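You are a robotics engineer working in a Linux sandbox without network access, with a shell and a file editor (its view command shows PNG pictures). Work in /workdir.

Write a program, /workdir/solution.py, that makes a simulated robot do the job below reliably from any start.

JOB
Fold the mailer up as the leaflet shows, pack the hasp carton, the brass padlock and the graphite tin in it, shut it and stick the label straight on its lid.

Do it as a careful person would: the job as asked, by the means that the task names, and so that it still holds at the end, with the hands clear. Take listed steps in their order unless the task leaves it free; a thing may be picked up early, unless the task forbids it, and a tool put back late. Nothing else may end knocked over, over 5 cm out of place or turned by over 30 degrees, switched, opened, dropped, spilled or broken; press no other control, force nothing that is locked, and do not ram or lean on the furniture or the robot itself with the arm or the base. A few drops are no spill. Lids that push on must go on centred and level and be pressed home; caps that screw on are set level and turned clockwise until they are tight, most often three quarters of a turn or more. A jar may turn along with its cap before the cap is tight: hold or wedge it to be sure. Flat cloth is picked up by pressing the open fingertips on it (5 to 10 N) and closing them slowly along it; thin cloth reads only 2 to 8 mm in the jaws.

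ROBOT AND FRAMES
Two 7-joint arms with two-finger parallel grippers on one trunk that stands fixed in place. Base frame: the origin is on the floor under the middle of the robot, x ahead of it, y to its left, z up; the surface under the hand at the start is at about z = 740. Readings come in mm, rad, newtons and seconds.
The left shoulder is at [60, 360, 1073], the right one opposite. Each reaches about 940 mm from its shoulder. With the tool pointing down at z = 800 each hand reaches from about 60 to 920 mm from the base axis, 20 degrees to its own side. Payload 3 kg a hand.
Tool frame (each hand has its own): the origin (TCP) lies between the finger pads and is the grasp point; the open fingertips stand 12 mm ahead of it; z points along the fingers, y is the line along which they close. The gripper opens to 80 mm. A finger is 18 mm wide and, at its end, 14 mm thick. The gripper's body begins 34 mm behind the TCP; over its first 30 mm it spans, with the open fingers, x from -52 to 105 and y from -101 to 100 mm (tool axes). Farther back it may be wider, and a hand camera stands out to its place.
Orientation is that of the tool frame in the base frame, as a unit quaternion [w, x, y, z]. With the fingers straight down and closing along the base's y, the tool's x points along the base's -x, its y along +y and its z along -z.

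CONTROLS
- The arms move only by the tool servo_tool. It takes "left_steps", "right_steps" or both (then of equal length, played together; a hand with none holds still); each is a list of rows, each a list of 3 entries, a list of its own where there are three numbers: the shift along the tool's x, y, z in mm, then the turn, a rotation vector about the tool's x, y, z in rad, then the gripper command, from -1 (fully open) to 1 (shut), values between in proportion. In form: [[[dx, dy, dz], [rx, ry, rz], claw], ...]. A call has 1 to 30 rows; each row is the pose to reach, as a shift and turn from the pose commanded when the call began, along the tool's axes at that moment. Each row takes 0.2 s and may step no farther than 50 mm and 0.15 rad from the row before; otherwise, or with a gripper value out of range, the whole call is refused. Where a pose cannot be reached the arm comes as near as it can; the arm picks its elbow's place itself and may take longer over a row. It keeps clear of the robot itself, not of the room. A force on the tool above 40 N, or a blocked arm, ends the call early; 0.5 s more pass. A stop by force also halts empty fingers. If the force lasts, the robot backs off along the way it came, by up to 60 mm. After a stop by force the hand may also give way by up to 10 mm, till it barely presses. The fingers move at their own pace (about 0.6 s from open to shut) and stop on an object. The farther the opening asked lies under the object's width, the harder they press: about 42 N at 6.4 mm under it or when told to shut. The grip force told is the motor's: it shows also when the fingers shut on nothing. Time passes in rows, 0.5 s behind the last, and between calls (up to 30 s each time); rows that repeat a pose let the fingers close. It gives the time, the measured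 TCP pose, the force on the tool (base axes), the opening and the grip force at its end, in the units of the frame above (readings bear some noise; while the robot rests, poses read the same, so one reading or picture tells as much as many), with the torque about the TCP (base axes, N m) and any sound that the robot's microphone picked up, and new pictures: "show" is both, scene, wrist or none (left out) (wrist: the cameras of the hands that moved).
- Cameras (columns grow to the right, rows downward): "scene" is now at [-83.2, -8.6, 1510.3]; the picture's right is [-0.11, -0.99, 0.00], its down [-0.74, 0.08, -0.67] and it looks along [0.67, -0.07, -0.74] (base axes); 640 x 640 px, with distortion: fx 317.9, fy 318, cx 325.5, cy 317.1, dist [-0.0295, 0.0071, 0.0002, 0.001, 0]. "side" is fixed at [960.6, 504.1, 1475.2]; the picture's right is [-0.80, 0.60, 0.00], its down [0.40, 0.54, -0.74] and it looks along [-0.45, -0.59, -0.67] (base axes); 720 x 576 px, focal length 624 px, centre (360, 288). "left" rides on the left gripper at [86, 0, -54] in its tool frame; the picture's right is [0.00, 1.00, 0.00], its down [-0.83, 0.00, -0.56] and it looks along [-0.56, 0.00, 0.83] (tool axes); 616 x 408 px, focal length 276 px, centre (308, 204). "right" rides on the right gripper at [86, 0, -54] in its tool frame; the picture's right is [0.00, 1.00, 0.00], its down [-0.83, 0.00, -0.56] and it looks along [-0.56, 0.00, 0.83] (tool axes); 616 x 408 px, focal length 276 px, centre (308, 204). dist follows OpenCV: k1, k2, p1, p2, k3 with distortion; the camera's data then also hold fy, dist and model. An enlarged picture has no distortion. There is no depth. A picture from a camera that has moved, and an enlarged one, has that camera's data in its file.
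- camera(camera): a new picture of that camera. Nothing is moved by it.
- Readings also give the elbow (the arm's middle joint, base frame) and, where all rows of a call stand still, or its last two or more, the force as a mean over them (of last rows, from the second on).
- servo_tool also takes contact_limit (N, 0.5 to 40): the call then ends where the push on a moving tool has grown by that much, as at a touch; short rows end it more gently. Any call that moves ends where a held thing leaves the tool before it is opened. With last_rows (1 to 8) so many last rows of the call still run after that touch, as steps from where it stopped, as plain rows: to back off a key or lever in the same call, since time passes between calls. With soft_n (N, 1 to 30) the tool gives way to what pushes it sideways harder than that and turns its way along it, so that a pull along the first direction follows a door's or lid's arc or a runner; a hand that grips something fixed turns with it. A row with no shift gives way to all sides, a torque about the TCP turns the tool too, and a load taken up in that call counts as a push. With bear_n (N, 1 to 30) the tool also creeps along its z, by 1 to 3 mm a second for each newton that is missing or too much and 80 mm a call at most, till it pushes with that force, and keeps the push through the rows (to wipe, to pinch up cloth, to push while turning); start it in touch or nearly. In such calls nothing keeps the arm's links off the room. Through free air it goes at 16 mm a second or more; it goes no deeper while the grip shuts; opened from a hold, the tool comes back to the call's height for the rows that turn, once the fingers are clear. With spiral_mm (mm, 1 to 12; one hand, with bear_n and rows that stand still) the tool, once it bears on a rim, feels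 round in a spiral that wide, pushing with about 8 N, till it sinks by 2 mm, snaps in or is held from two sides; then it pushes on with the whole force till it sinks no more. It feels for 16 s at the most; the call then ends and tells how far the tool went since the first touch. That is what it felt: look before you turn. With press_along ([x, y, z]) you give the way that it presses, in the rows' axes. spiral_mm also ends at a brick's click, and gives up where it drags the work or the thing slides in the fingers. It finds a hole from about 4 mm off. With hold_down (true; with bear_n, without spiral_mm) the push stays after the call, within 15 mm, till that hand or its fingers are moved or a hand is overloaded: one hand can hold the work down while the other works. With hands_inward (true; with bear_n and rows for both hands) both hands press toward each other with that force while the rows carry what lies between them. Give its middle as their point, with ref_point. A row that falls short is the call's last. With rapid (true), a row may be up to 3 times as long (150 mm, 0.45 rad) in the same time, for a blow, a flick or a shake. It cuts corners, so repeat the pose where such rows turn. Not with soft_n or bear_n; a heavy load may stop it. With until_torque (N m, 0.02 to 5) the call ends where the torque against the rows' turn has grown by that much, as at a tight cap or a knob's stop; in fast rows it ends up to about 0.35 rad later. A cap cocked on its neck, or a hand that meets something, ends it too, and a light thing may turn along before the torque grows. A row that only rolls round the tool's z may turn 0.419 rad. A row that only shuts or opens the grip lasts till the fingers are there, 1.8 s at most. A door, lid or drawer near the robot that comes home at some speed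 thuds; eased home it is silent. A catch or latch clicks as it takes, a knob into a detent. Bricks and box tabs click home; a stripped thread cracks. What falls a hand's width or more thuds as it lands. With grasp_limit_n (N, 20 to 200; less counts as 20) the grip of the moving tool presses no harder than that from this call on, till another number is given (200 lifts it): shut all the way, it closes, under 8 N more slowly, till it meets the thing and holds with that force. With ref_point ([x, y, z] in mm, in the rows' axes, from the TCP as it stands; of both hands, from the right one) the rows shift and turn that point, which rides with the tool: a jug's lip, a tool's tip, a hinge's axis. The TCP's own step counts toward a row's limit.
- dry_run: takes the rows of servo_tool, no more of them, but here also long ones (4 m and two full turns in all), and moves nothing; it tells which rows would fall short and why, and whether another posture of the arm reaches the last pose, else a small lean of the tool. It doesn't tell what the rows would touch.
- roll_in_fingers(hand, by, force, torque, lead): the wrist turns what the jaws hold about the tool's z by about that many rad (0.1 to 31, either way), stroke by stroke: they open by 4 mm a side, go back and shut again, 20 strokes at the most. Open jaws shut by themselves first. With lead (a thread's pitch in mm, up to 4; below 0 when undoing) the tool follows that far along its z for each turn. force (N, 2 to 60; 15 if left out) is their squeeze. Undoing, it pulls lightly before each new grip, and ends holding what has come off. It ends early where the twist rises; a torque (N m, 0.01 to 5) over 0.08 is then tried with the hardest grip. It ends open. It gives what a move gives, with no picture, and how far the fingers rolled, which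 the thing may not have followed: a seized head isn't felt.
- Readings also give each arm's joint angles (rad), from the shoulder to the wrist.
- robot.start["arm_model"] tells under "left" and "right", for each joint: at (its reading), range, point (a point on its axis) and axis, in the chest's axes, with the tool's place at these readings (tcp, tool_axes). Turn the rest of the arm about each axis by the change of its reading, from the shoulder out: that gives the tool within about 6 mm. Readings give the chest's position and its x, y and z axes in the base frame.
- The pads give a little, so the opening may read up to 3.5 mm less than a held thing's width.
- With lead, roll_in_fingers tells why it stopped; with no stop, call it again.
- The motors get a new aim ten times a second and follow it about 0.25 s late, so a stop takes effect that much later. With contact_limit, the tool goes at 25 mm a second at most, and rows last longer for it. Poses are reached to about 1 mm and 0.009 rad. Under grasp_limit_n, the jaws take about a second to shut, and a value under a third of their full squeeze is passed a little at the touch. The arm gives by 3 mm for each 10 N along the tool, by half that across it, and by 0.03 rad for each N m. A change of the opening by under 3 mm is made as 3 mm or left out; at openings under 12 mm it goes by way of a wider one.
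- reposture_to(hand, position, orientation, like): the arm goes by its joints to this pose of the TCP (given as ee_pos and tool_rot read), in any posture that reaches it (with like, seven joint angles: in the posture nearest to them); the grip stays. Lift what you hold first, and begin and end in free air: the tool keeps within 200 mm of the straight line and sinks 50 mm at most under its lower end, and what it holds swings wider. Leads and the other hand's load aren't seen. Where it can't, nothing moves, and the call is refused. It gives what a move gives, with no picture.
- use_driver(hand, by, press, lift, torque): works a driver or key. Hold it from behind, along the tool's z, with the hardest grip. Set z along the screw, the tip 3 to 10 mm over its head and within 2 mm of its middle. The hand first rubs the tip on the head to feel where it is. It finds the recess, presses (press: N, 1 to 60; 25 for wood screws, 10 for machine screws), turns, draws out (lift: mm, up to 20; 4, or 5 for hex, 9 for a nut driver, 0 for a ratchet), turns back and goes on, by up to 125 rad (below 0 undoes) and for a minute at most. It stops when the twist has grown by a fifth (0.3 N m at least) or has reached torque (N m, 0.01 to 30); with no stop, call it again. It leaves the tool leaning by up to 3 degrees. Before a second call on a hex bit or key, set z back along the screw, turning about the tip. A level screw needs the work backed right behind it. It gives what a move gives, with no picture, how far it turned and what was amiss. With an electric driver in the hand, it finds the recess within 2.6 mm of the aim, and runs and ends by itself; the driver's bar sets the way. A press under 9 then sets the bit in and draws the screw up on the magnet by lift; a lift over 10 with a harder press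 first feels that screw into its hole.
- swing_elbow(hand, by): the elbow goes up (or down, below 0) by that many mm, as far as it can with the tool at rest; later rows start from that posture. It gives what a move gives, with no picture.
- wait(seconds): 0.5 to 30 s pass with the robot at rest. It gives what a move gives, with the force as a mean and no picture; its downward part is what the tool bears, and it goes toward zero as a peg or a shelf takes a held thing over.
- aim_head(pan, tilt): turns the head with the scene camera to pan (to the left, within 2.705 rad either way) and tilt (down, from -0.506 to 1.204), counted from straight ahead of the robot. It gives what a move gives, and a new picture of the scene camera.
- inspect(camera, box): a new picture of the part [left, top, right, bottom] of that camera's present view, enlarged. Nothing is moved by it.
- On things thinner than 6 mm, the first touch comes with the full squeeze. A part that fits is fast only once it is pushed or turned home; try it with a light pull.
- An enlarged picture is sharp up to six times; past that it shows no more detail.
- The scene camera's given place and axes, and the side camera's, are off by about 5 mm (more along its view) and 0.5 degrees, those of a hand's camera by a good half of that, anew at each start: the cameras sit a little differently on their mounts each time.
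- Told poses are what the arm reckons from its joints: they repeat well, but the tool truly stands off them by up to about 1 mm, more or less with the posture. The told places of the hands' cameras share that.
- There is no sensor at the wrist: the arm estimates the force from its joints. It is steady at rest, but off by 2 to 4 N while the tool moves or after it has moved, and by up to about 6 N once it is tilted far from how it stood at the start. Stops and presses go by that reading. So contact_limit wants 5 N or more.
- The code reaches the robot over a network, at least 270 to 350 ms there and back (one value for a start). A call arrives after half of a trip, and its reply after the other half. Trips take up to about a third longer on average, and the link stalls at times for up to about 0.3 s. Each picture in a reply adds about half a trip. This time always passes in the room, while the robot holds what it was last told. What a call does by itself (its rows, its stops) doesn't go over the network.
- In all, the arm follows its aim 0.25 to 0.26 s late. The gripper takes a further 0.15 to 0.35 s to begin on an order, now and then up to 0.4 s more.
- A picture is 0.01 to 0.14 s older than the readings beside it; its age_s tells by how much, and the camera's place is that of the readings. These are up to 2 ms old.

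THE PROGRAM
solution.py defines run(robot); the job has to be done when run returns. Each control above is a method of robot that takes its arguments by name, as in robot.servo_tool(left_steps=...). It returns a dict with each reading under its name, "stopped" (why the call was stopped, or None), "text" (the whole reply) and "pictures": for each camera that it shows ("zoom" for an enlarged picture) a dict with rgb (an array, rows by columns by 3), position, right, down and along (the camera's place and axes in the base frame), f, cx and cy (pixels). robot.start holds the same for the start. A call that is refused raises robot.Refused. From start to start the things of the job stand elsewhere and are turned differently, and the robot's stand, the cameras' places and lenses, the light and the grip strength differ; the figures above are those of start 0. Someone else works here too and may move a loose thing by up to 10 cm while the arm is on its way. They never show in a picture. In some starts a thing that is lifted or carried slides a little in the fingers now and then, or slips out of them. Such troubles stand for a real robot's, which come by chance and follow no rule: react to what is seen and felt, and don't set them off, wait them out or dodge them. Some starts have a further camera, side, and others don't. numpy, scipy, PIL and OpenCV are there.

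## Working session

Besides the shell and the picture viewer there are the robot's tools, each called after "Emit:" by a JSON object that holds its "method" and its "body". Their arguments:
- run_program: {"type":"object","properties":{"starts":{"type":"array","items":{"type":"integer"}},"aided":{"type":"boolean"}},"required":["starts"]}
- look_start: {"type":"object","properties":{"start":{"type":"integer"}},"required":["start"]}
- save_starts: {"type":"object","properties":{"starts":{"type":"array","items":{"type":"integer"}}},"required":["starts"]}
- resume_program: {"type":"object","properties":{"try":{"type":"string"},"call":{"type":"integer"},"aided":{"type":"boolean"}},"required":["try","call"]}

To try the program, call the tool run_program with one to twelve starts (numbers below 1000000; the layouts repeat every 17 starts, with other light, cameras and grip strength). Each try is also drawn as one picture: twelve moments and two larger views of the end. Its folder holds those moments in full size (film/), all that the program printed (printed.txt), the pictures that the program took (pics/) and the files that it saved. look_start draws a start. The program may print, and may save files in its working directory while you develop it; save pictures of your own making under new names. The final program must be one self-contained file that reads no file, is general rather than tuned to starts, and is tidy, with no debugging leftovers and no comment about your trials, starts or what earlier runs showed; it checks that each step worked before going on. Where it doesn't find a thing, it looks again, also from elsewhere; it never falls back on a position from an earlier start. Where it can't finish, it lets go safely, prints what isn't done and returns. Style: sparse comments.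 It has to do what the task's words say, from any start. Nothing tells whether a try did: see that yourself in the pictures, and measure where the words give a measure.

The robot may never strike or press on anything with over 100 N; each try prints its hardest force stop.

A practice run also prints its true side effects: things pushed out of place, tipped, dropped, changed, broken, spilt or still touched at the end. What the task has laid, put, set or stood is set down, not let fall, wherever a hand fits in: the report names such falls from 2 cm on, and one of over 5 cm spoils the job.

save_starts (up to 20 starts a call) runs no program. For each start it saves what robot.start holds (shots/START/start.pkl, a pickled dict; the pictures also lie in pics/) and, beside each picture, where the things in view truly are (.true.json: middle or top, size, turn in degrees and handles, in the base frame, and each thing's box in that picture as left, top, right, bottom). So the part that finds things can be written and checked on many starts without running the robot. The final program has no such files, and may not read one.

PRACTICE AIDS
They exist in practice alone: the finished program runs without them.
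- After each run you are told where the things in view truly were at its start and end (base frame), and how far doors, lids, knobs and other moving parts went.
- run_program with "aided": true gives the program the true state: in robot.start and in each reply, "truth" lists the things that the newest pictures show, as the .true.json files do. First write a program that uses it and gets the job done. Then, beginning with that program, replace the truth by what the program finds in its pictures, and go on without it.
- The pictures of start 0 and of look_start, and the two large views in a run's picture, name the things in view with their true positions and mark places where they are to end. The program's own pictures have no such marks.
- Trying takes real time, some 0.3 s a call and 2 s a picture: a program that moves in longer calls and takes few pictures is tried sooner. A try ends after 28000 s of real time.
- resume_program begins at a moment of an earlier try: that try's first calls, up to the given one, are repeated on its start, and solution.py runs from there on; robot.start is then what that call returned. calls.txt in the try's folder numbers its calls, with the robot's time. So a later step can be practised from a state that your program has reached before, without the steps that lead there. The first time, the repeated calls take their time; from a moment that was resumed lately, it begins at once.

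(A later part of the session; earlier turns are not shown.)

```bash
cd /workdir && ls && wc -l src/*.py final.py dev.py
```

```text
__pycache__
build
dev.py
fake.py
final.py
label.py
lg
lib0.py
lv
model.py
mont
pics
runs
shots
shut.py
sm
solution.py
src
src_063
stages.py
start0
tmp
   405 src/a_base.py
   322 src/b_eyes.py
   650 src/c_job.py
    27 src/d_run.py
  1404 final.py
   101 dev.py
  2909 total
```

```bash
cd /workdir && cat src/a_base.py
```

```text
"""Folds a mailer box, packs three things into it, shuts it and sticks a label on its lid.

Lengths are in mm and angles in degrees. The mailer's frame stands on the table under the middle
of its bottom, with u towards the lid's hinge and v to the left. A side is +1 (left) or -1 (right).
"""
from collections import namedtuple

import cv2
import numpy as np
from scipy.spatial import cKDTree
from scipy.spatial.transform import Rotation

TABLE = 740.0
LABEL_HEIGHT, LID_HEIGHT, BOARD_HEIGHT = 76, 61, 9
LEFT, RIGHT = 1, -1
SIDES = (LEFT, RIGHT)
NAME = {LEFT: 'left', RIGHT: 'right'}
X, Y, Z = np.eye(3)
norm = np.linalg.norm


class Trouble(Exception):
    """A step did not work."""


# ---------------------------------------------------------------- geometry

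def sind(a):
    return np.sin(np.radians(a))


def cosd(a):
    return np.cos(np.radians(a))


def unit(v):
    return v / norm(v, axis=-1, keepdims=True)


def turn(v):
    """The rotation by a rotation vector in degrees."""
    return Rotation.from_rotvec(np.radians(v)).as_matrix()


def rotvec(R):
    return Rotation.from_matrix(R).as_rotvec()


def tool(camera, lean=0, towards=0):
    """Fingers down, the camera on the side of one azimuth, the hand leaning towards another."""
    return turn(lean * (cosd(towards) * Y - sind(towards) * X)) @ turn(camera * Z) @ np.diag([1.0, -1, -1])


def between(keys, parts):
    """The keys after the first, each way between two of them cut into parts."""
    keys = np.array(keys, float)
    return [a + (b - a) * (i + 1) / parts for a, b in zip(keys, keys[1:]) for i in range(parts)]


class Pose(namedtuple('Pose', 'p R gap')):
    def shifted(self, by):
        return self._replace(p=self.p + by)

    def opened(self, gap):
        return self._replace(gap=gap)


class Frame:
    def __init__(self, origin, axes):
        self.origin, self.axes = np.array(origin, float), axes

    @classmethod
    def flat(cls, place, yaw, height=0):
        return cls([place[0], place[1], TABLE + height], turn(yaw * Z))

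    @property
    def yaw(self):
        return np.degrees(np.arctan2(self.axes[1, 0], self.axes[0, 0]))

    def point(self, q):
        return self.origin + np.asarray(q, float) @ self.axes.T

    def local(self, p):
        return (np.asarray(p, float) - self.origin) @ self.axes

    def pose(self, q, R, gap, tip=(0, 0, 12)):
        """The pose that puts the tool's point tip at q."""
        R = self.axes @ R
        return Pose(self.point(q) - R @ np.asarray(tip, float), R, gap)

    def moved(self, by, yaw=0):
        return Frame(self.point(by), self.axes @ turn(yaw * Z))

    def towards(self, other, part):
        by = np.degrees(rotvec(other.axes @ self.axes.T))
        return Frame(self.origin + part * (other.origin - self.origin), turn(part * by) @ self.axes)

    def rolled(self, angle):
        """Tipped about a line on the table; a positive angle lifts the left side."""
        pivot, R = -140 * np.sign(angle) * Y, turn(angle * X)
        return Frame(self.point(pivot - R @ pivot), self.axes @ R)

    def distance(self, other, points=((-56, -93, 30), (-56, 93, 30), (56, -93, 30), (56, 93, 30))):
        return norm(self.point(points) - other.point(points), axis=1).max()

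    def angle(self, other):
        return np.degrees(norm(rotvec(self.axes.T @ other.axes)))

    def carried(self, start, end):
        """Where this frame goes with a move that takes start to end."""
        return Frame(end.point(start.local(self.origin)), end.axes @ start.axes.T @ self.axes)


# ---------------------------------------------------------------- arms

class Chain:
    """The kinematics of one arm."""

    def __init__(self, model, chest):
        self.zero = np.array(model['at'])
        self.low, self.high = np.array(model['range']).T
        self.points = np.array(model['point']) + chest
        self.axes = unit(np.array(model['axis']))
        self.tcp, self.tool = np.array(model['tcp']) + chest, np.array(model['tool_axes']).T

    def forward(self, q):
        R, t, points, axes = np.eye(3), np.zeros(3), [], []
        turns = Rotation.from_rotvec(self.axes * (q - self.zero)[:, None]).as_matrix()
        for p, a, Q in zip(self.points, self.axes, turns):
            points.append(R @ p + t)
            axes.append(R @ a)
            t, R = t + R @ (p - Q @ p), R @ Q
        return R @ self.tcp + t, R @ self.tool, np.array(points), np.array(axes)

    def solve(self, pose, q, rounds=40):
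        """Joint angles for a pose, and how far they keep from their ends."""
        for i in range(rounds):
            p, R, points, axes = self.forward(q)
            error = np.r_[(pose.p - p) / 300, rotvec(pose.R @ R.T)]
            if i > 10 and error @ error < 1e-5:
                break
            J = np.c_[np.cross(axes, p - points) / 300, axes].T
            inverse = J.T @ np.linalg.inv(J @ J.T + 2e-3 * np.eye(6))
            pull = -0.3 * ((2 * q - self.low - self.high) / (self.high - self.low)) ** 5
            pull[2] -= 0.05 * q[2]
            step = inverse @ error + (pull - inverse @ J @ pull) * (i < rounds - 10)
            q = np.clip(q + step * min(1, 0.35 / np.abs(step).max()), self.low, self.high)
        return q, np.minimum(q - self.low, self.high - q).min() - 5 * norm(error)

    def posture(self, way):
        """The posture for a way's first pose from which the whole way is best in reach."""
        best = (-np.inf, None)
        for twist in (0, -1.5, 1.5):
            for roll in (-2.8, -1.0, 1.0):
                first, least = self.solve(way[0], np.array([0, 0.3, 0, 2.0, twist, 0.9, roll]), 60)
                q, cost = first, 0.12 * abs(first[4])
                for pose in way[1:]:
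                    if min(least, 0.5) - cost < best[0]:
                        break
                    q, margin = self.solve(pose, q)
                    least = min(least, margin)
                best = max(best, (min(least, 0.5) - cost, first), key=lambda b: b[0])
        return best


class Arms:
    """Moves both hands through poses given in the base frame."""

    def __init__(self, robot):
        self.robot, self.readings, self.clicks = robot, robot.start, 0
        chest = np.array(robot.start['chest position'])
        self.chains = {s: Chain(robot.start['arm_model'][NAME[s]], chest) for s in SIDES}
        self.aim = {s: self.pose(s) for s in SIDES}

    def call(self, name, **arguments):
        try:
            reply = getattr(self.robot, name)(**arguments)
        except self.robot.Refused as reason:
            raise Trouble(f'{name} was refused: {reason}')
        if 'left_ee_pos' in reply:
            self.readings = reply
        self.clicks += sum(line.count('click') for line in reply['text'].split('\n') if line.startswith('heard'))
        return reply

    def wait(self, seconds):
        self.call('wait', seconds=seconds)

    def width(self, s):
        return self.readings[NAME[s] + '_gripper_width']

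    def force(self, s):
        return np.array(self.readings[NAME[s] + '_ft_force'])

    def pose(self, s):
        w, x, y, z = self.readings[NAME[s] + '_tool_rot']
        R = Rotation.from_quat([x, y, z, w]).as_matrix()
        return Pose(np.array(self.readings[NAME[s] + '_ee_pos']), R, min(80, self.width(s)))

    def rows(self, s, way, step, swivel):
        rows, last = [], self.aim[s]
        for pose in way:
            by = np.degrees(rotvec(last.R.T @ pose.R))
            n = int(max(1, np.ceil(norm(pose.p - last.p) / step - 1e-6), np.ceil(norm(by) / swivel)))
            rows += [Pose(last.p + (pose.p - last.p) * k, last.R @ turn(by * k), pose.gap)
                     for k in np.arange(1, n + 1) / n]
            last = pose
        return rows

    def move(self, ways, step=35, swivel=8, carrying=False, **options):
        """Plays the hands' ways together. False where a touch or the loss of a load ended them early."""
        plan = {s: self.rows(s, way, step, swivel) for s, way in ways.items()}
        count = max(map(len, plan.values()))
        plan = {s: rows + rows[-1:] * (count - len(rows)) for s, rows in plan.items()}
        done = 0
        while done < count:
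            steps = {}
            for s, rows in plan.items():
                p, R, _ = self.aim[s]
                steps[NAME[s] + '_steps'] = [[((row.p - p) @ R).tolist(), rotvec(R.T @ row.R).tolist(),
                                              float(1 - row.gap / 40)] for row in rows[done:done + 30]]
            reply = self.call('servo_tool', **steps, **options)
            stopped = reply['stopped']
            done = min(count, done + (int(stopped.split('row ')[1].split()[0].strip(':,')) if stopped else 30))
            for s, rows in plan.items():
                wanted, reached = rows[done - 1], self.pose(s).opened(rows[done - 1].gap)
                short = any(key.startswith(NAME[s] + ' hand out of reach') for key in reply)
                self.aim[s] = reached if short or stopped else wanted
                if short and not stopped and norm(reached.p - wanted.p) > 12:
                    raise Trouble(f'the {NAME[s]} hand fell short of a pose')
            if stopped and 'held thing' in stopped and not carrying:
                return self.move({s: rows[done:] or rows[-1:] for s, rows in plan.items()}, step, swivel,
                                 **options)
            if stopped and ('held thing' in stopped or 'as much as was asked' in stopped):
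                return False
            if stopped:
                raise Trouble(stopped)
        return True

    def set_gap(self, s, gap, **options):
        self.move({s: [self.aim[s].opened(gap)] * 3}, **options)

    def swing(self, s, way):
        """Goes by the joints to a way's first pose, in a posture that suits the rest of it."""
        x, y, z, w = Rotation.from_matrix(way[0].R).as_quat()
        reply = self.call('reposture_to', hand=NAME[s], position=way[0].p.tolist(), orientation=[w, x, y, z],
                          like=self.chains[s].posture(way)[1].tolist())
        self.aim[s] = self.pose(s).opened(self.aim[s].gap)
        if reply['stopped']:
            raise Trouble(reply['stopped'])


# ---------------------------------------------------------------- the mailer's shape

def mirrored(half):
    return half + [(a, -b) for a, b in half[::-1]]


EAR = [(0, 3.3), (48, 3.8), (52, 8), (52, 41.3), (27.5, 55), (0, 56.3)]
WING = [(0, 2.3), (7.5, 3.6), (16, 7.2), (24.5, 14), (32.7, 24), (41, 35), (49, 48), (49, 85), (0, 101.5)]
FLAP = mirrored([(0, 77.5), (32, 77.5), (42, 73.5), (49, 64.5), (51, 54)])
FOLDS = ['front', 'back', 'lid', 'flap'] + [(name, s) for s in SIDES for name in (
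    'front ear', 'back ear', 'wing', 'outer', 'top', 'inner')]


def panels(shape):
    """For the fold angles in shape: each panel's corners on both faces, and its axes."""
    found = []

    def add(angle, hinge, out, along, inner, outline):
        out, inner = out * cosd(angle) + inner * sind(angle), inner * cosd(angle) - out * sind(angle)
        middle = hinge + np.array(outline) @ [out, along]
        found.append((np.r_[middle + 1.5 * inner, middle - 1.5 * inner], np.c_[out, along, inner]))
        return hinge, out, inner

    add(0, 1.5 * Z, X, Y, Z, mirrored([(-56.5, 93.3), (56.5, 93.3)]))
    front = add(shape['front'], 1.5 * Z - 56.5 * X, -X, Y, Z, mirrored([(0, 90), (58.3, 90)]))
    back = add(shape['back'], 1.5 * Z + 56.5 * X, X, Y, Z, mirrored([(0, 90), (57.9, 90)]))
    lid = add(shape['lid'], back[0] + 57.9 * back[1], back[1], Y, back[2], mirrored([(0, 82), (109.4, 82)]))
    add(shape['flap'], lid[0] + 109.4 * lid[1], lid[1], Y, lid[2], FLAP)
    for s in SIDES:
        for name, (hinge, out, inner), half, outline in (
                ('front ear', front, 90, EAR), ('back ear', back, 90, EAR), ('wing', lid, 82, WING)):
            add(shape[name, s], hinge + half * s * Y, s * Y, out, inner, outline)
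        hinge, out, inner = 1.5 * Z + 93.3 * s * Y, s * Y, Z
        for name, length, near, far in (('outer', 57.9, 58, 58.2), ('top', 7, 54, 54), ('inner', 56.6, 54, 51)):
            hinge, out, inner = add(shape[name, s], hinge, out, X, inner, mirrored([(0, near), (length, far)]))
            hinge = hinge + length * out
    return found


# ---------------------------------------------------------------- poses of the hands on the mailer

def sided(s, camera, back, out):
    """The tool on side s, leaning back and outwards; the camera's azimuth as on the right side."""
    return tool(-s * camera, np.hypot(back, out), np.degrees(np.arctan2(s * out, back)))


def behind_side(F, s, u, z):
    """Shut fingers at the edge of a flat side wall. The right hand leans away from the label feeder."""
    return F.pose([u, 163 * s, z], tool(90 * s, 35 * (s == RIGHT), 90), 0, (-8.7 * (s == RIGHT), 0, 12))


def on_bottom(F, z):
    return F.pose([25, -10, z], tool(180, 40, 0), 80, (-7, 0, 11))


def under_front(F, u, z, v=32):
    return F.pose([u, v, z], tool(0, 35, 180), 80, (8.7, 46.6, 12))


def against_front(F, angle):
    return under_front(F, -56.5 - 48 * cosd(angle) - 1.5 * sind(angle), 1.5 + 48 * sind(angle) - 1.5 * cosd(angle))


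def on_front(F, s, v, gap, wall=90, up=0, lean=0):
    M = turn((wall - 90) * Y)
    return F.pose([-56.5, v, 1.5 + up] + 47 * M @ Z, M @ tool(90 * s, lean, 90 * s), gap, (0, 0, 0))


def on_wing(F, back, lid, gap, out=0, du=0):
    M = turn(-lid * Y)
    hinge = np.array([56.5 + 57.9 * cosd(back) + du, 0, 1.5 + 57.9 * sind(back)])
    return F.pose(hinge + M @ [64, 112 + out, 0], M @ turn(-30 * Z) @ tool(180, 90, 90), gap, (0, 0, 0))


def ear_point(s, end, wall, angle, radius, height, off):
    up, inner = end * cosd(wall) * X + sind(wall) * Z, cosd(wall) * Z - end * sind(wall) * X
    out = s * Y
    return (np.array([56.5 * end, 90 * s, 1.5]) + height * up + radius * (out * cosd(angle) + inner * sind(angle))
            - off * (inner * cosd(angle) - out * sind(angle)))


def at_back_ear(F, s, angle, off=None, up=0, radius=42):
    k = angle / 150
    off = np.interp(angle, [0, 40, 150], [19, 12, 12.5]) if off is None else off
    return F.pose(ear_point(s, 1, 80 + 4 * k, angle, radius, 34 + up, off),
                  sided(s, 217 - 60 * k, -2 - 14 * k, 46 - 27 * k), 0, (0, -6.6 * s, 6))


def at_front_ear(F, s, angle, off=13, up=0):
    return F.pose(ear_point(s, -1, 90, angle, 40, 35 + up, off), sided(s, 140, 4, 8), 80, (0, -46.6 * s, 6))


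def under_side(F, s, angle, radius, lean, gap=20):
    return F.pose([0, s * (93.3 + radius * cosd(angle)), 1.5 + radius * sind(angle)],
                  sided(s, 180, 0, lean), gap, (0, -s * (gap / 2 + 13.3), 12))


def astride_side(F, s, v, z, gap, lean):
    """The outer finger's inner edge at v and z, the other finger inside the box."""
    return F.pose([0, s * v, z], sided(s, 180, 0, lean), gap, (0, s * gap / 2, 12))


def over_ears(F, z, gap, u=0, out=0):
    return F.pose([u, 92 + out, z], tool(-90, 84, 90), gap, (-8.7, 0, 4.5))


def ray(angle):
    return sind(angle) * Z - cosd(angle) * X


def lid_point(lift, along, out=0):
    """A point of the lid, which stands lift degrees above shut."""
    return np.array([56.5, 0, 59.4]) + along * ray(lift) + out * ray(lift + 90)


def flap_point(lift, flap, along, out=0):
    return lid_point(lift, 109.4) + along * ray(lift - flap) + out * ray(lift - flap + 90)


def on_flap(F, s, lift, flap, gap, back=0):
    R = turn((lift - flap - 90) * Y) @ tool(90 * s, 20, 90 * s)
    return F.pose(flap_point(lift, flap, 40) + 42 * s * Y, R, gap, (0, 0, back))


def behind_wing(F, s, lift, angle, off=0):
    k = np.clip((angle - 80) / 20, 0, 1)
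    radius = np.interp(angle, [0, 90, 160], [36, 44, 40]) - 13.3 * k * np.clip((150 - angle) / 50, 0, 1)
    q = (lid_point(lift, 74, (1.5 + off) * cosd(angle) - radius * sind(angle))
         + s * Y * (82 + radius * cosd(angle) + (1.5 + off) * sind(angle)))
    R = turn((lift - 92) * Y) @ tool(-90 * s, 70, 90 * s)
    return F.pose(q, R, 60, (6, np.sign(R[0, 1]) * (30 + 13.3 * k), 12))


def over_corner(F, lift, flap, lean=None, off=0):
    """The front finger on the flap and, unless a lean is given, the back finger on the lid."""
    q = flap_point(lift, flap, 30, 1.5 + off)
    if lean is None:
        lean = lift + np.degrees(np.arcsin((q - lid_point(lift, 0, 1.5)) @ ray(lift + 90) / 40))
    R = turn(lean * Y) @ tool(90)
    k = np.clip((lift - flap - lean) / 15 + 0.5, 0, 1)
    return F.pose(q, R, 40, (0, -np.sign(R[0, 1]) * (20 + 13.3 * k), 12))


def behind_box(F, du=0, dz=0, dv=0):
    return F.pose([59 + du, dv, 46 + dz], tool(0, 38, 0), 50, (-6, 0, 11.7))


def at_label(L, y, z, gap):
    """The right hand at the near right corner of a label whose frame is L."""
    return L.pose([-17.5, y, z], tool(180, 55, -90), gap)


def on_label(L, x, z, y=26):
    return L.pose([x, y, z], tool(90, 35, 90), 0, (6, 0, 11.7))
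```

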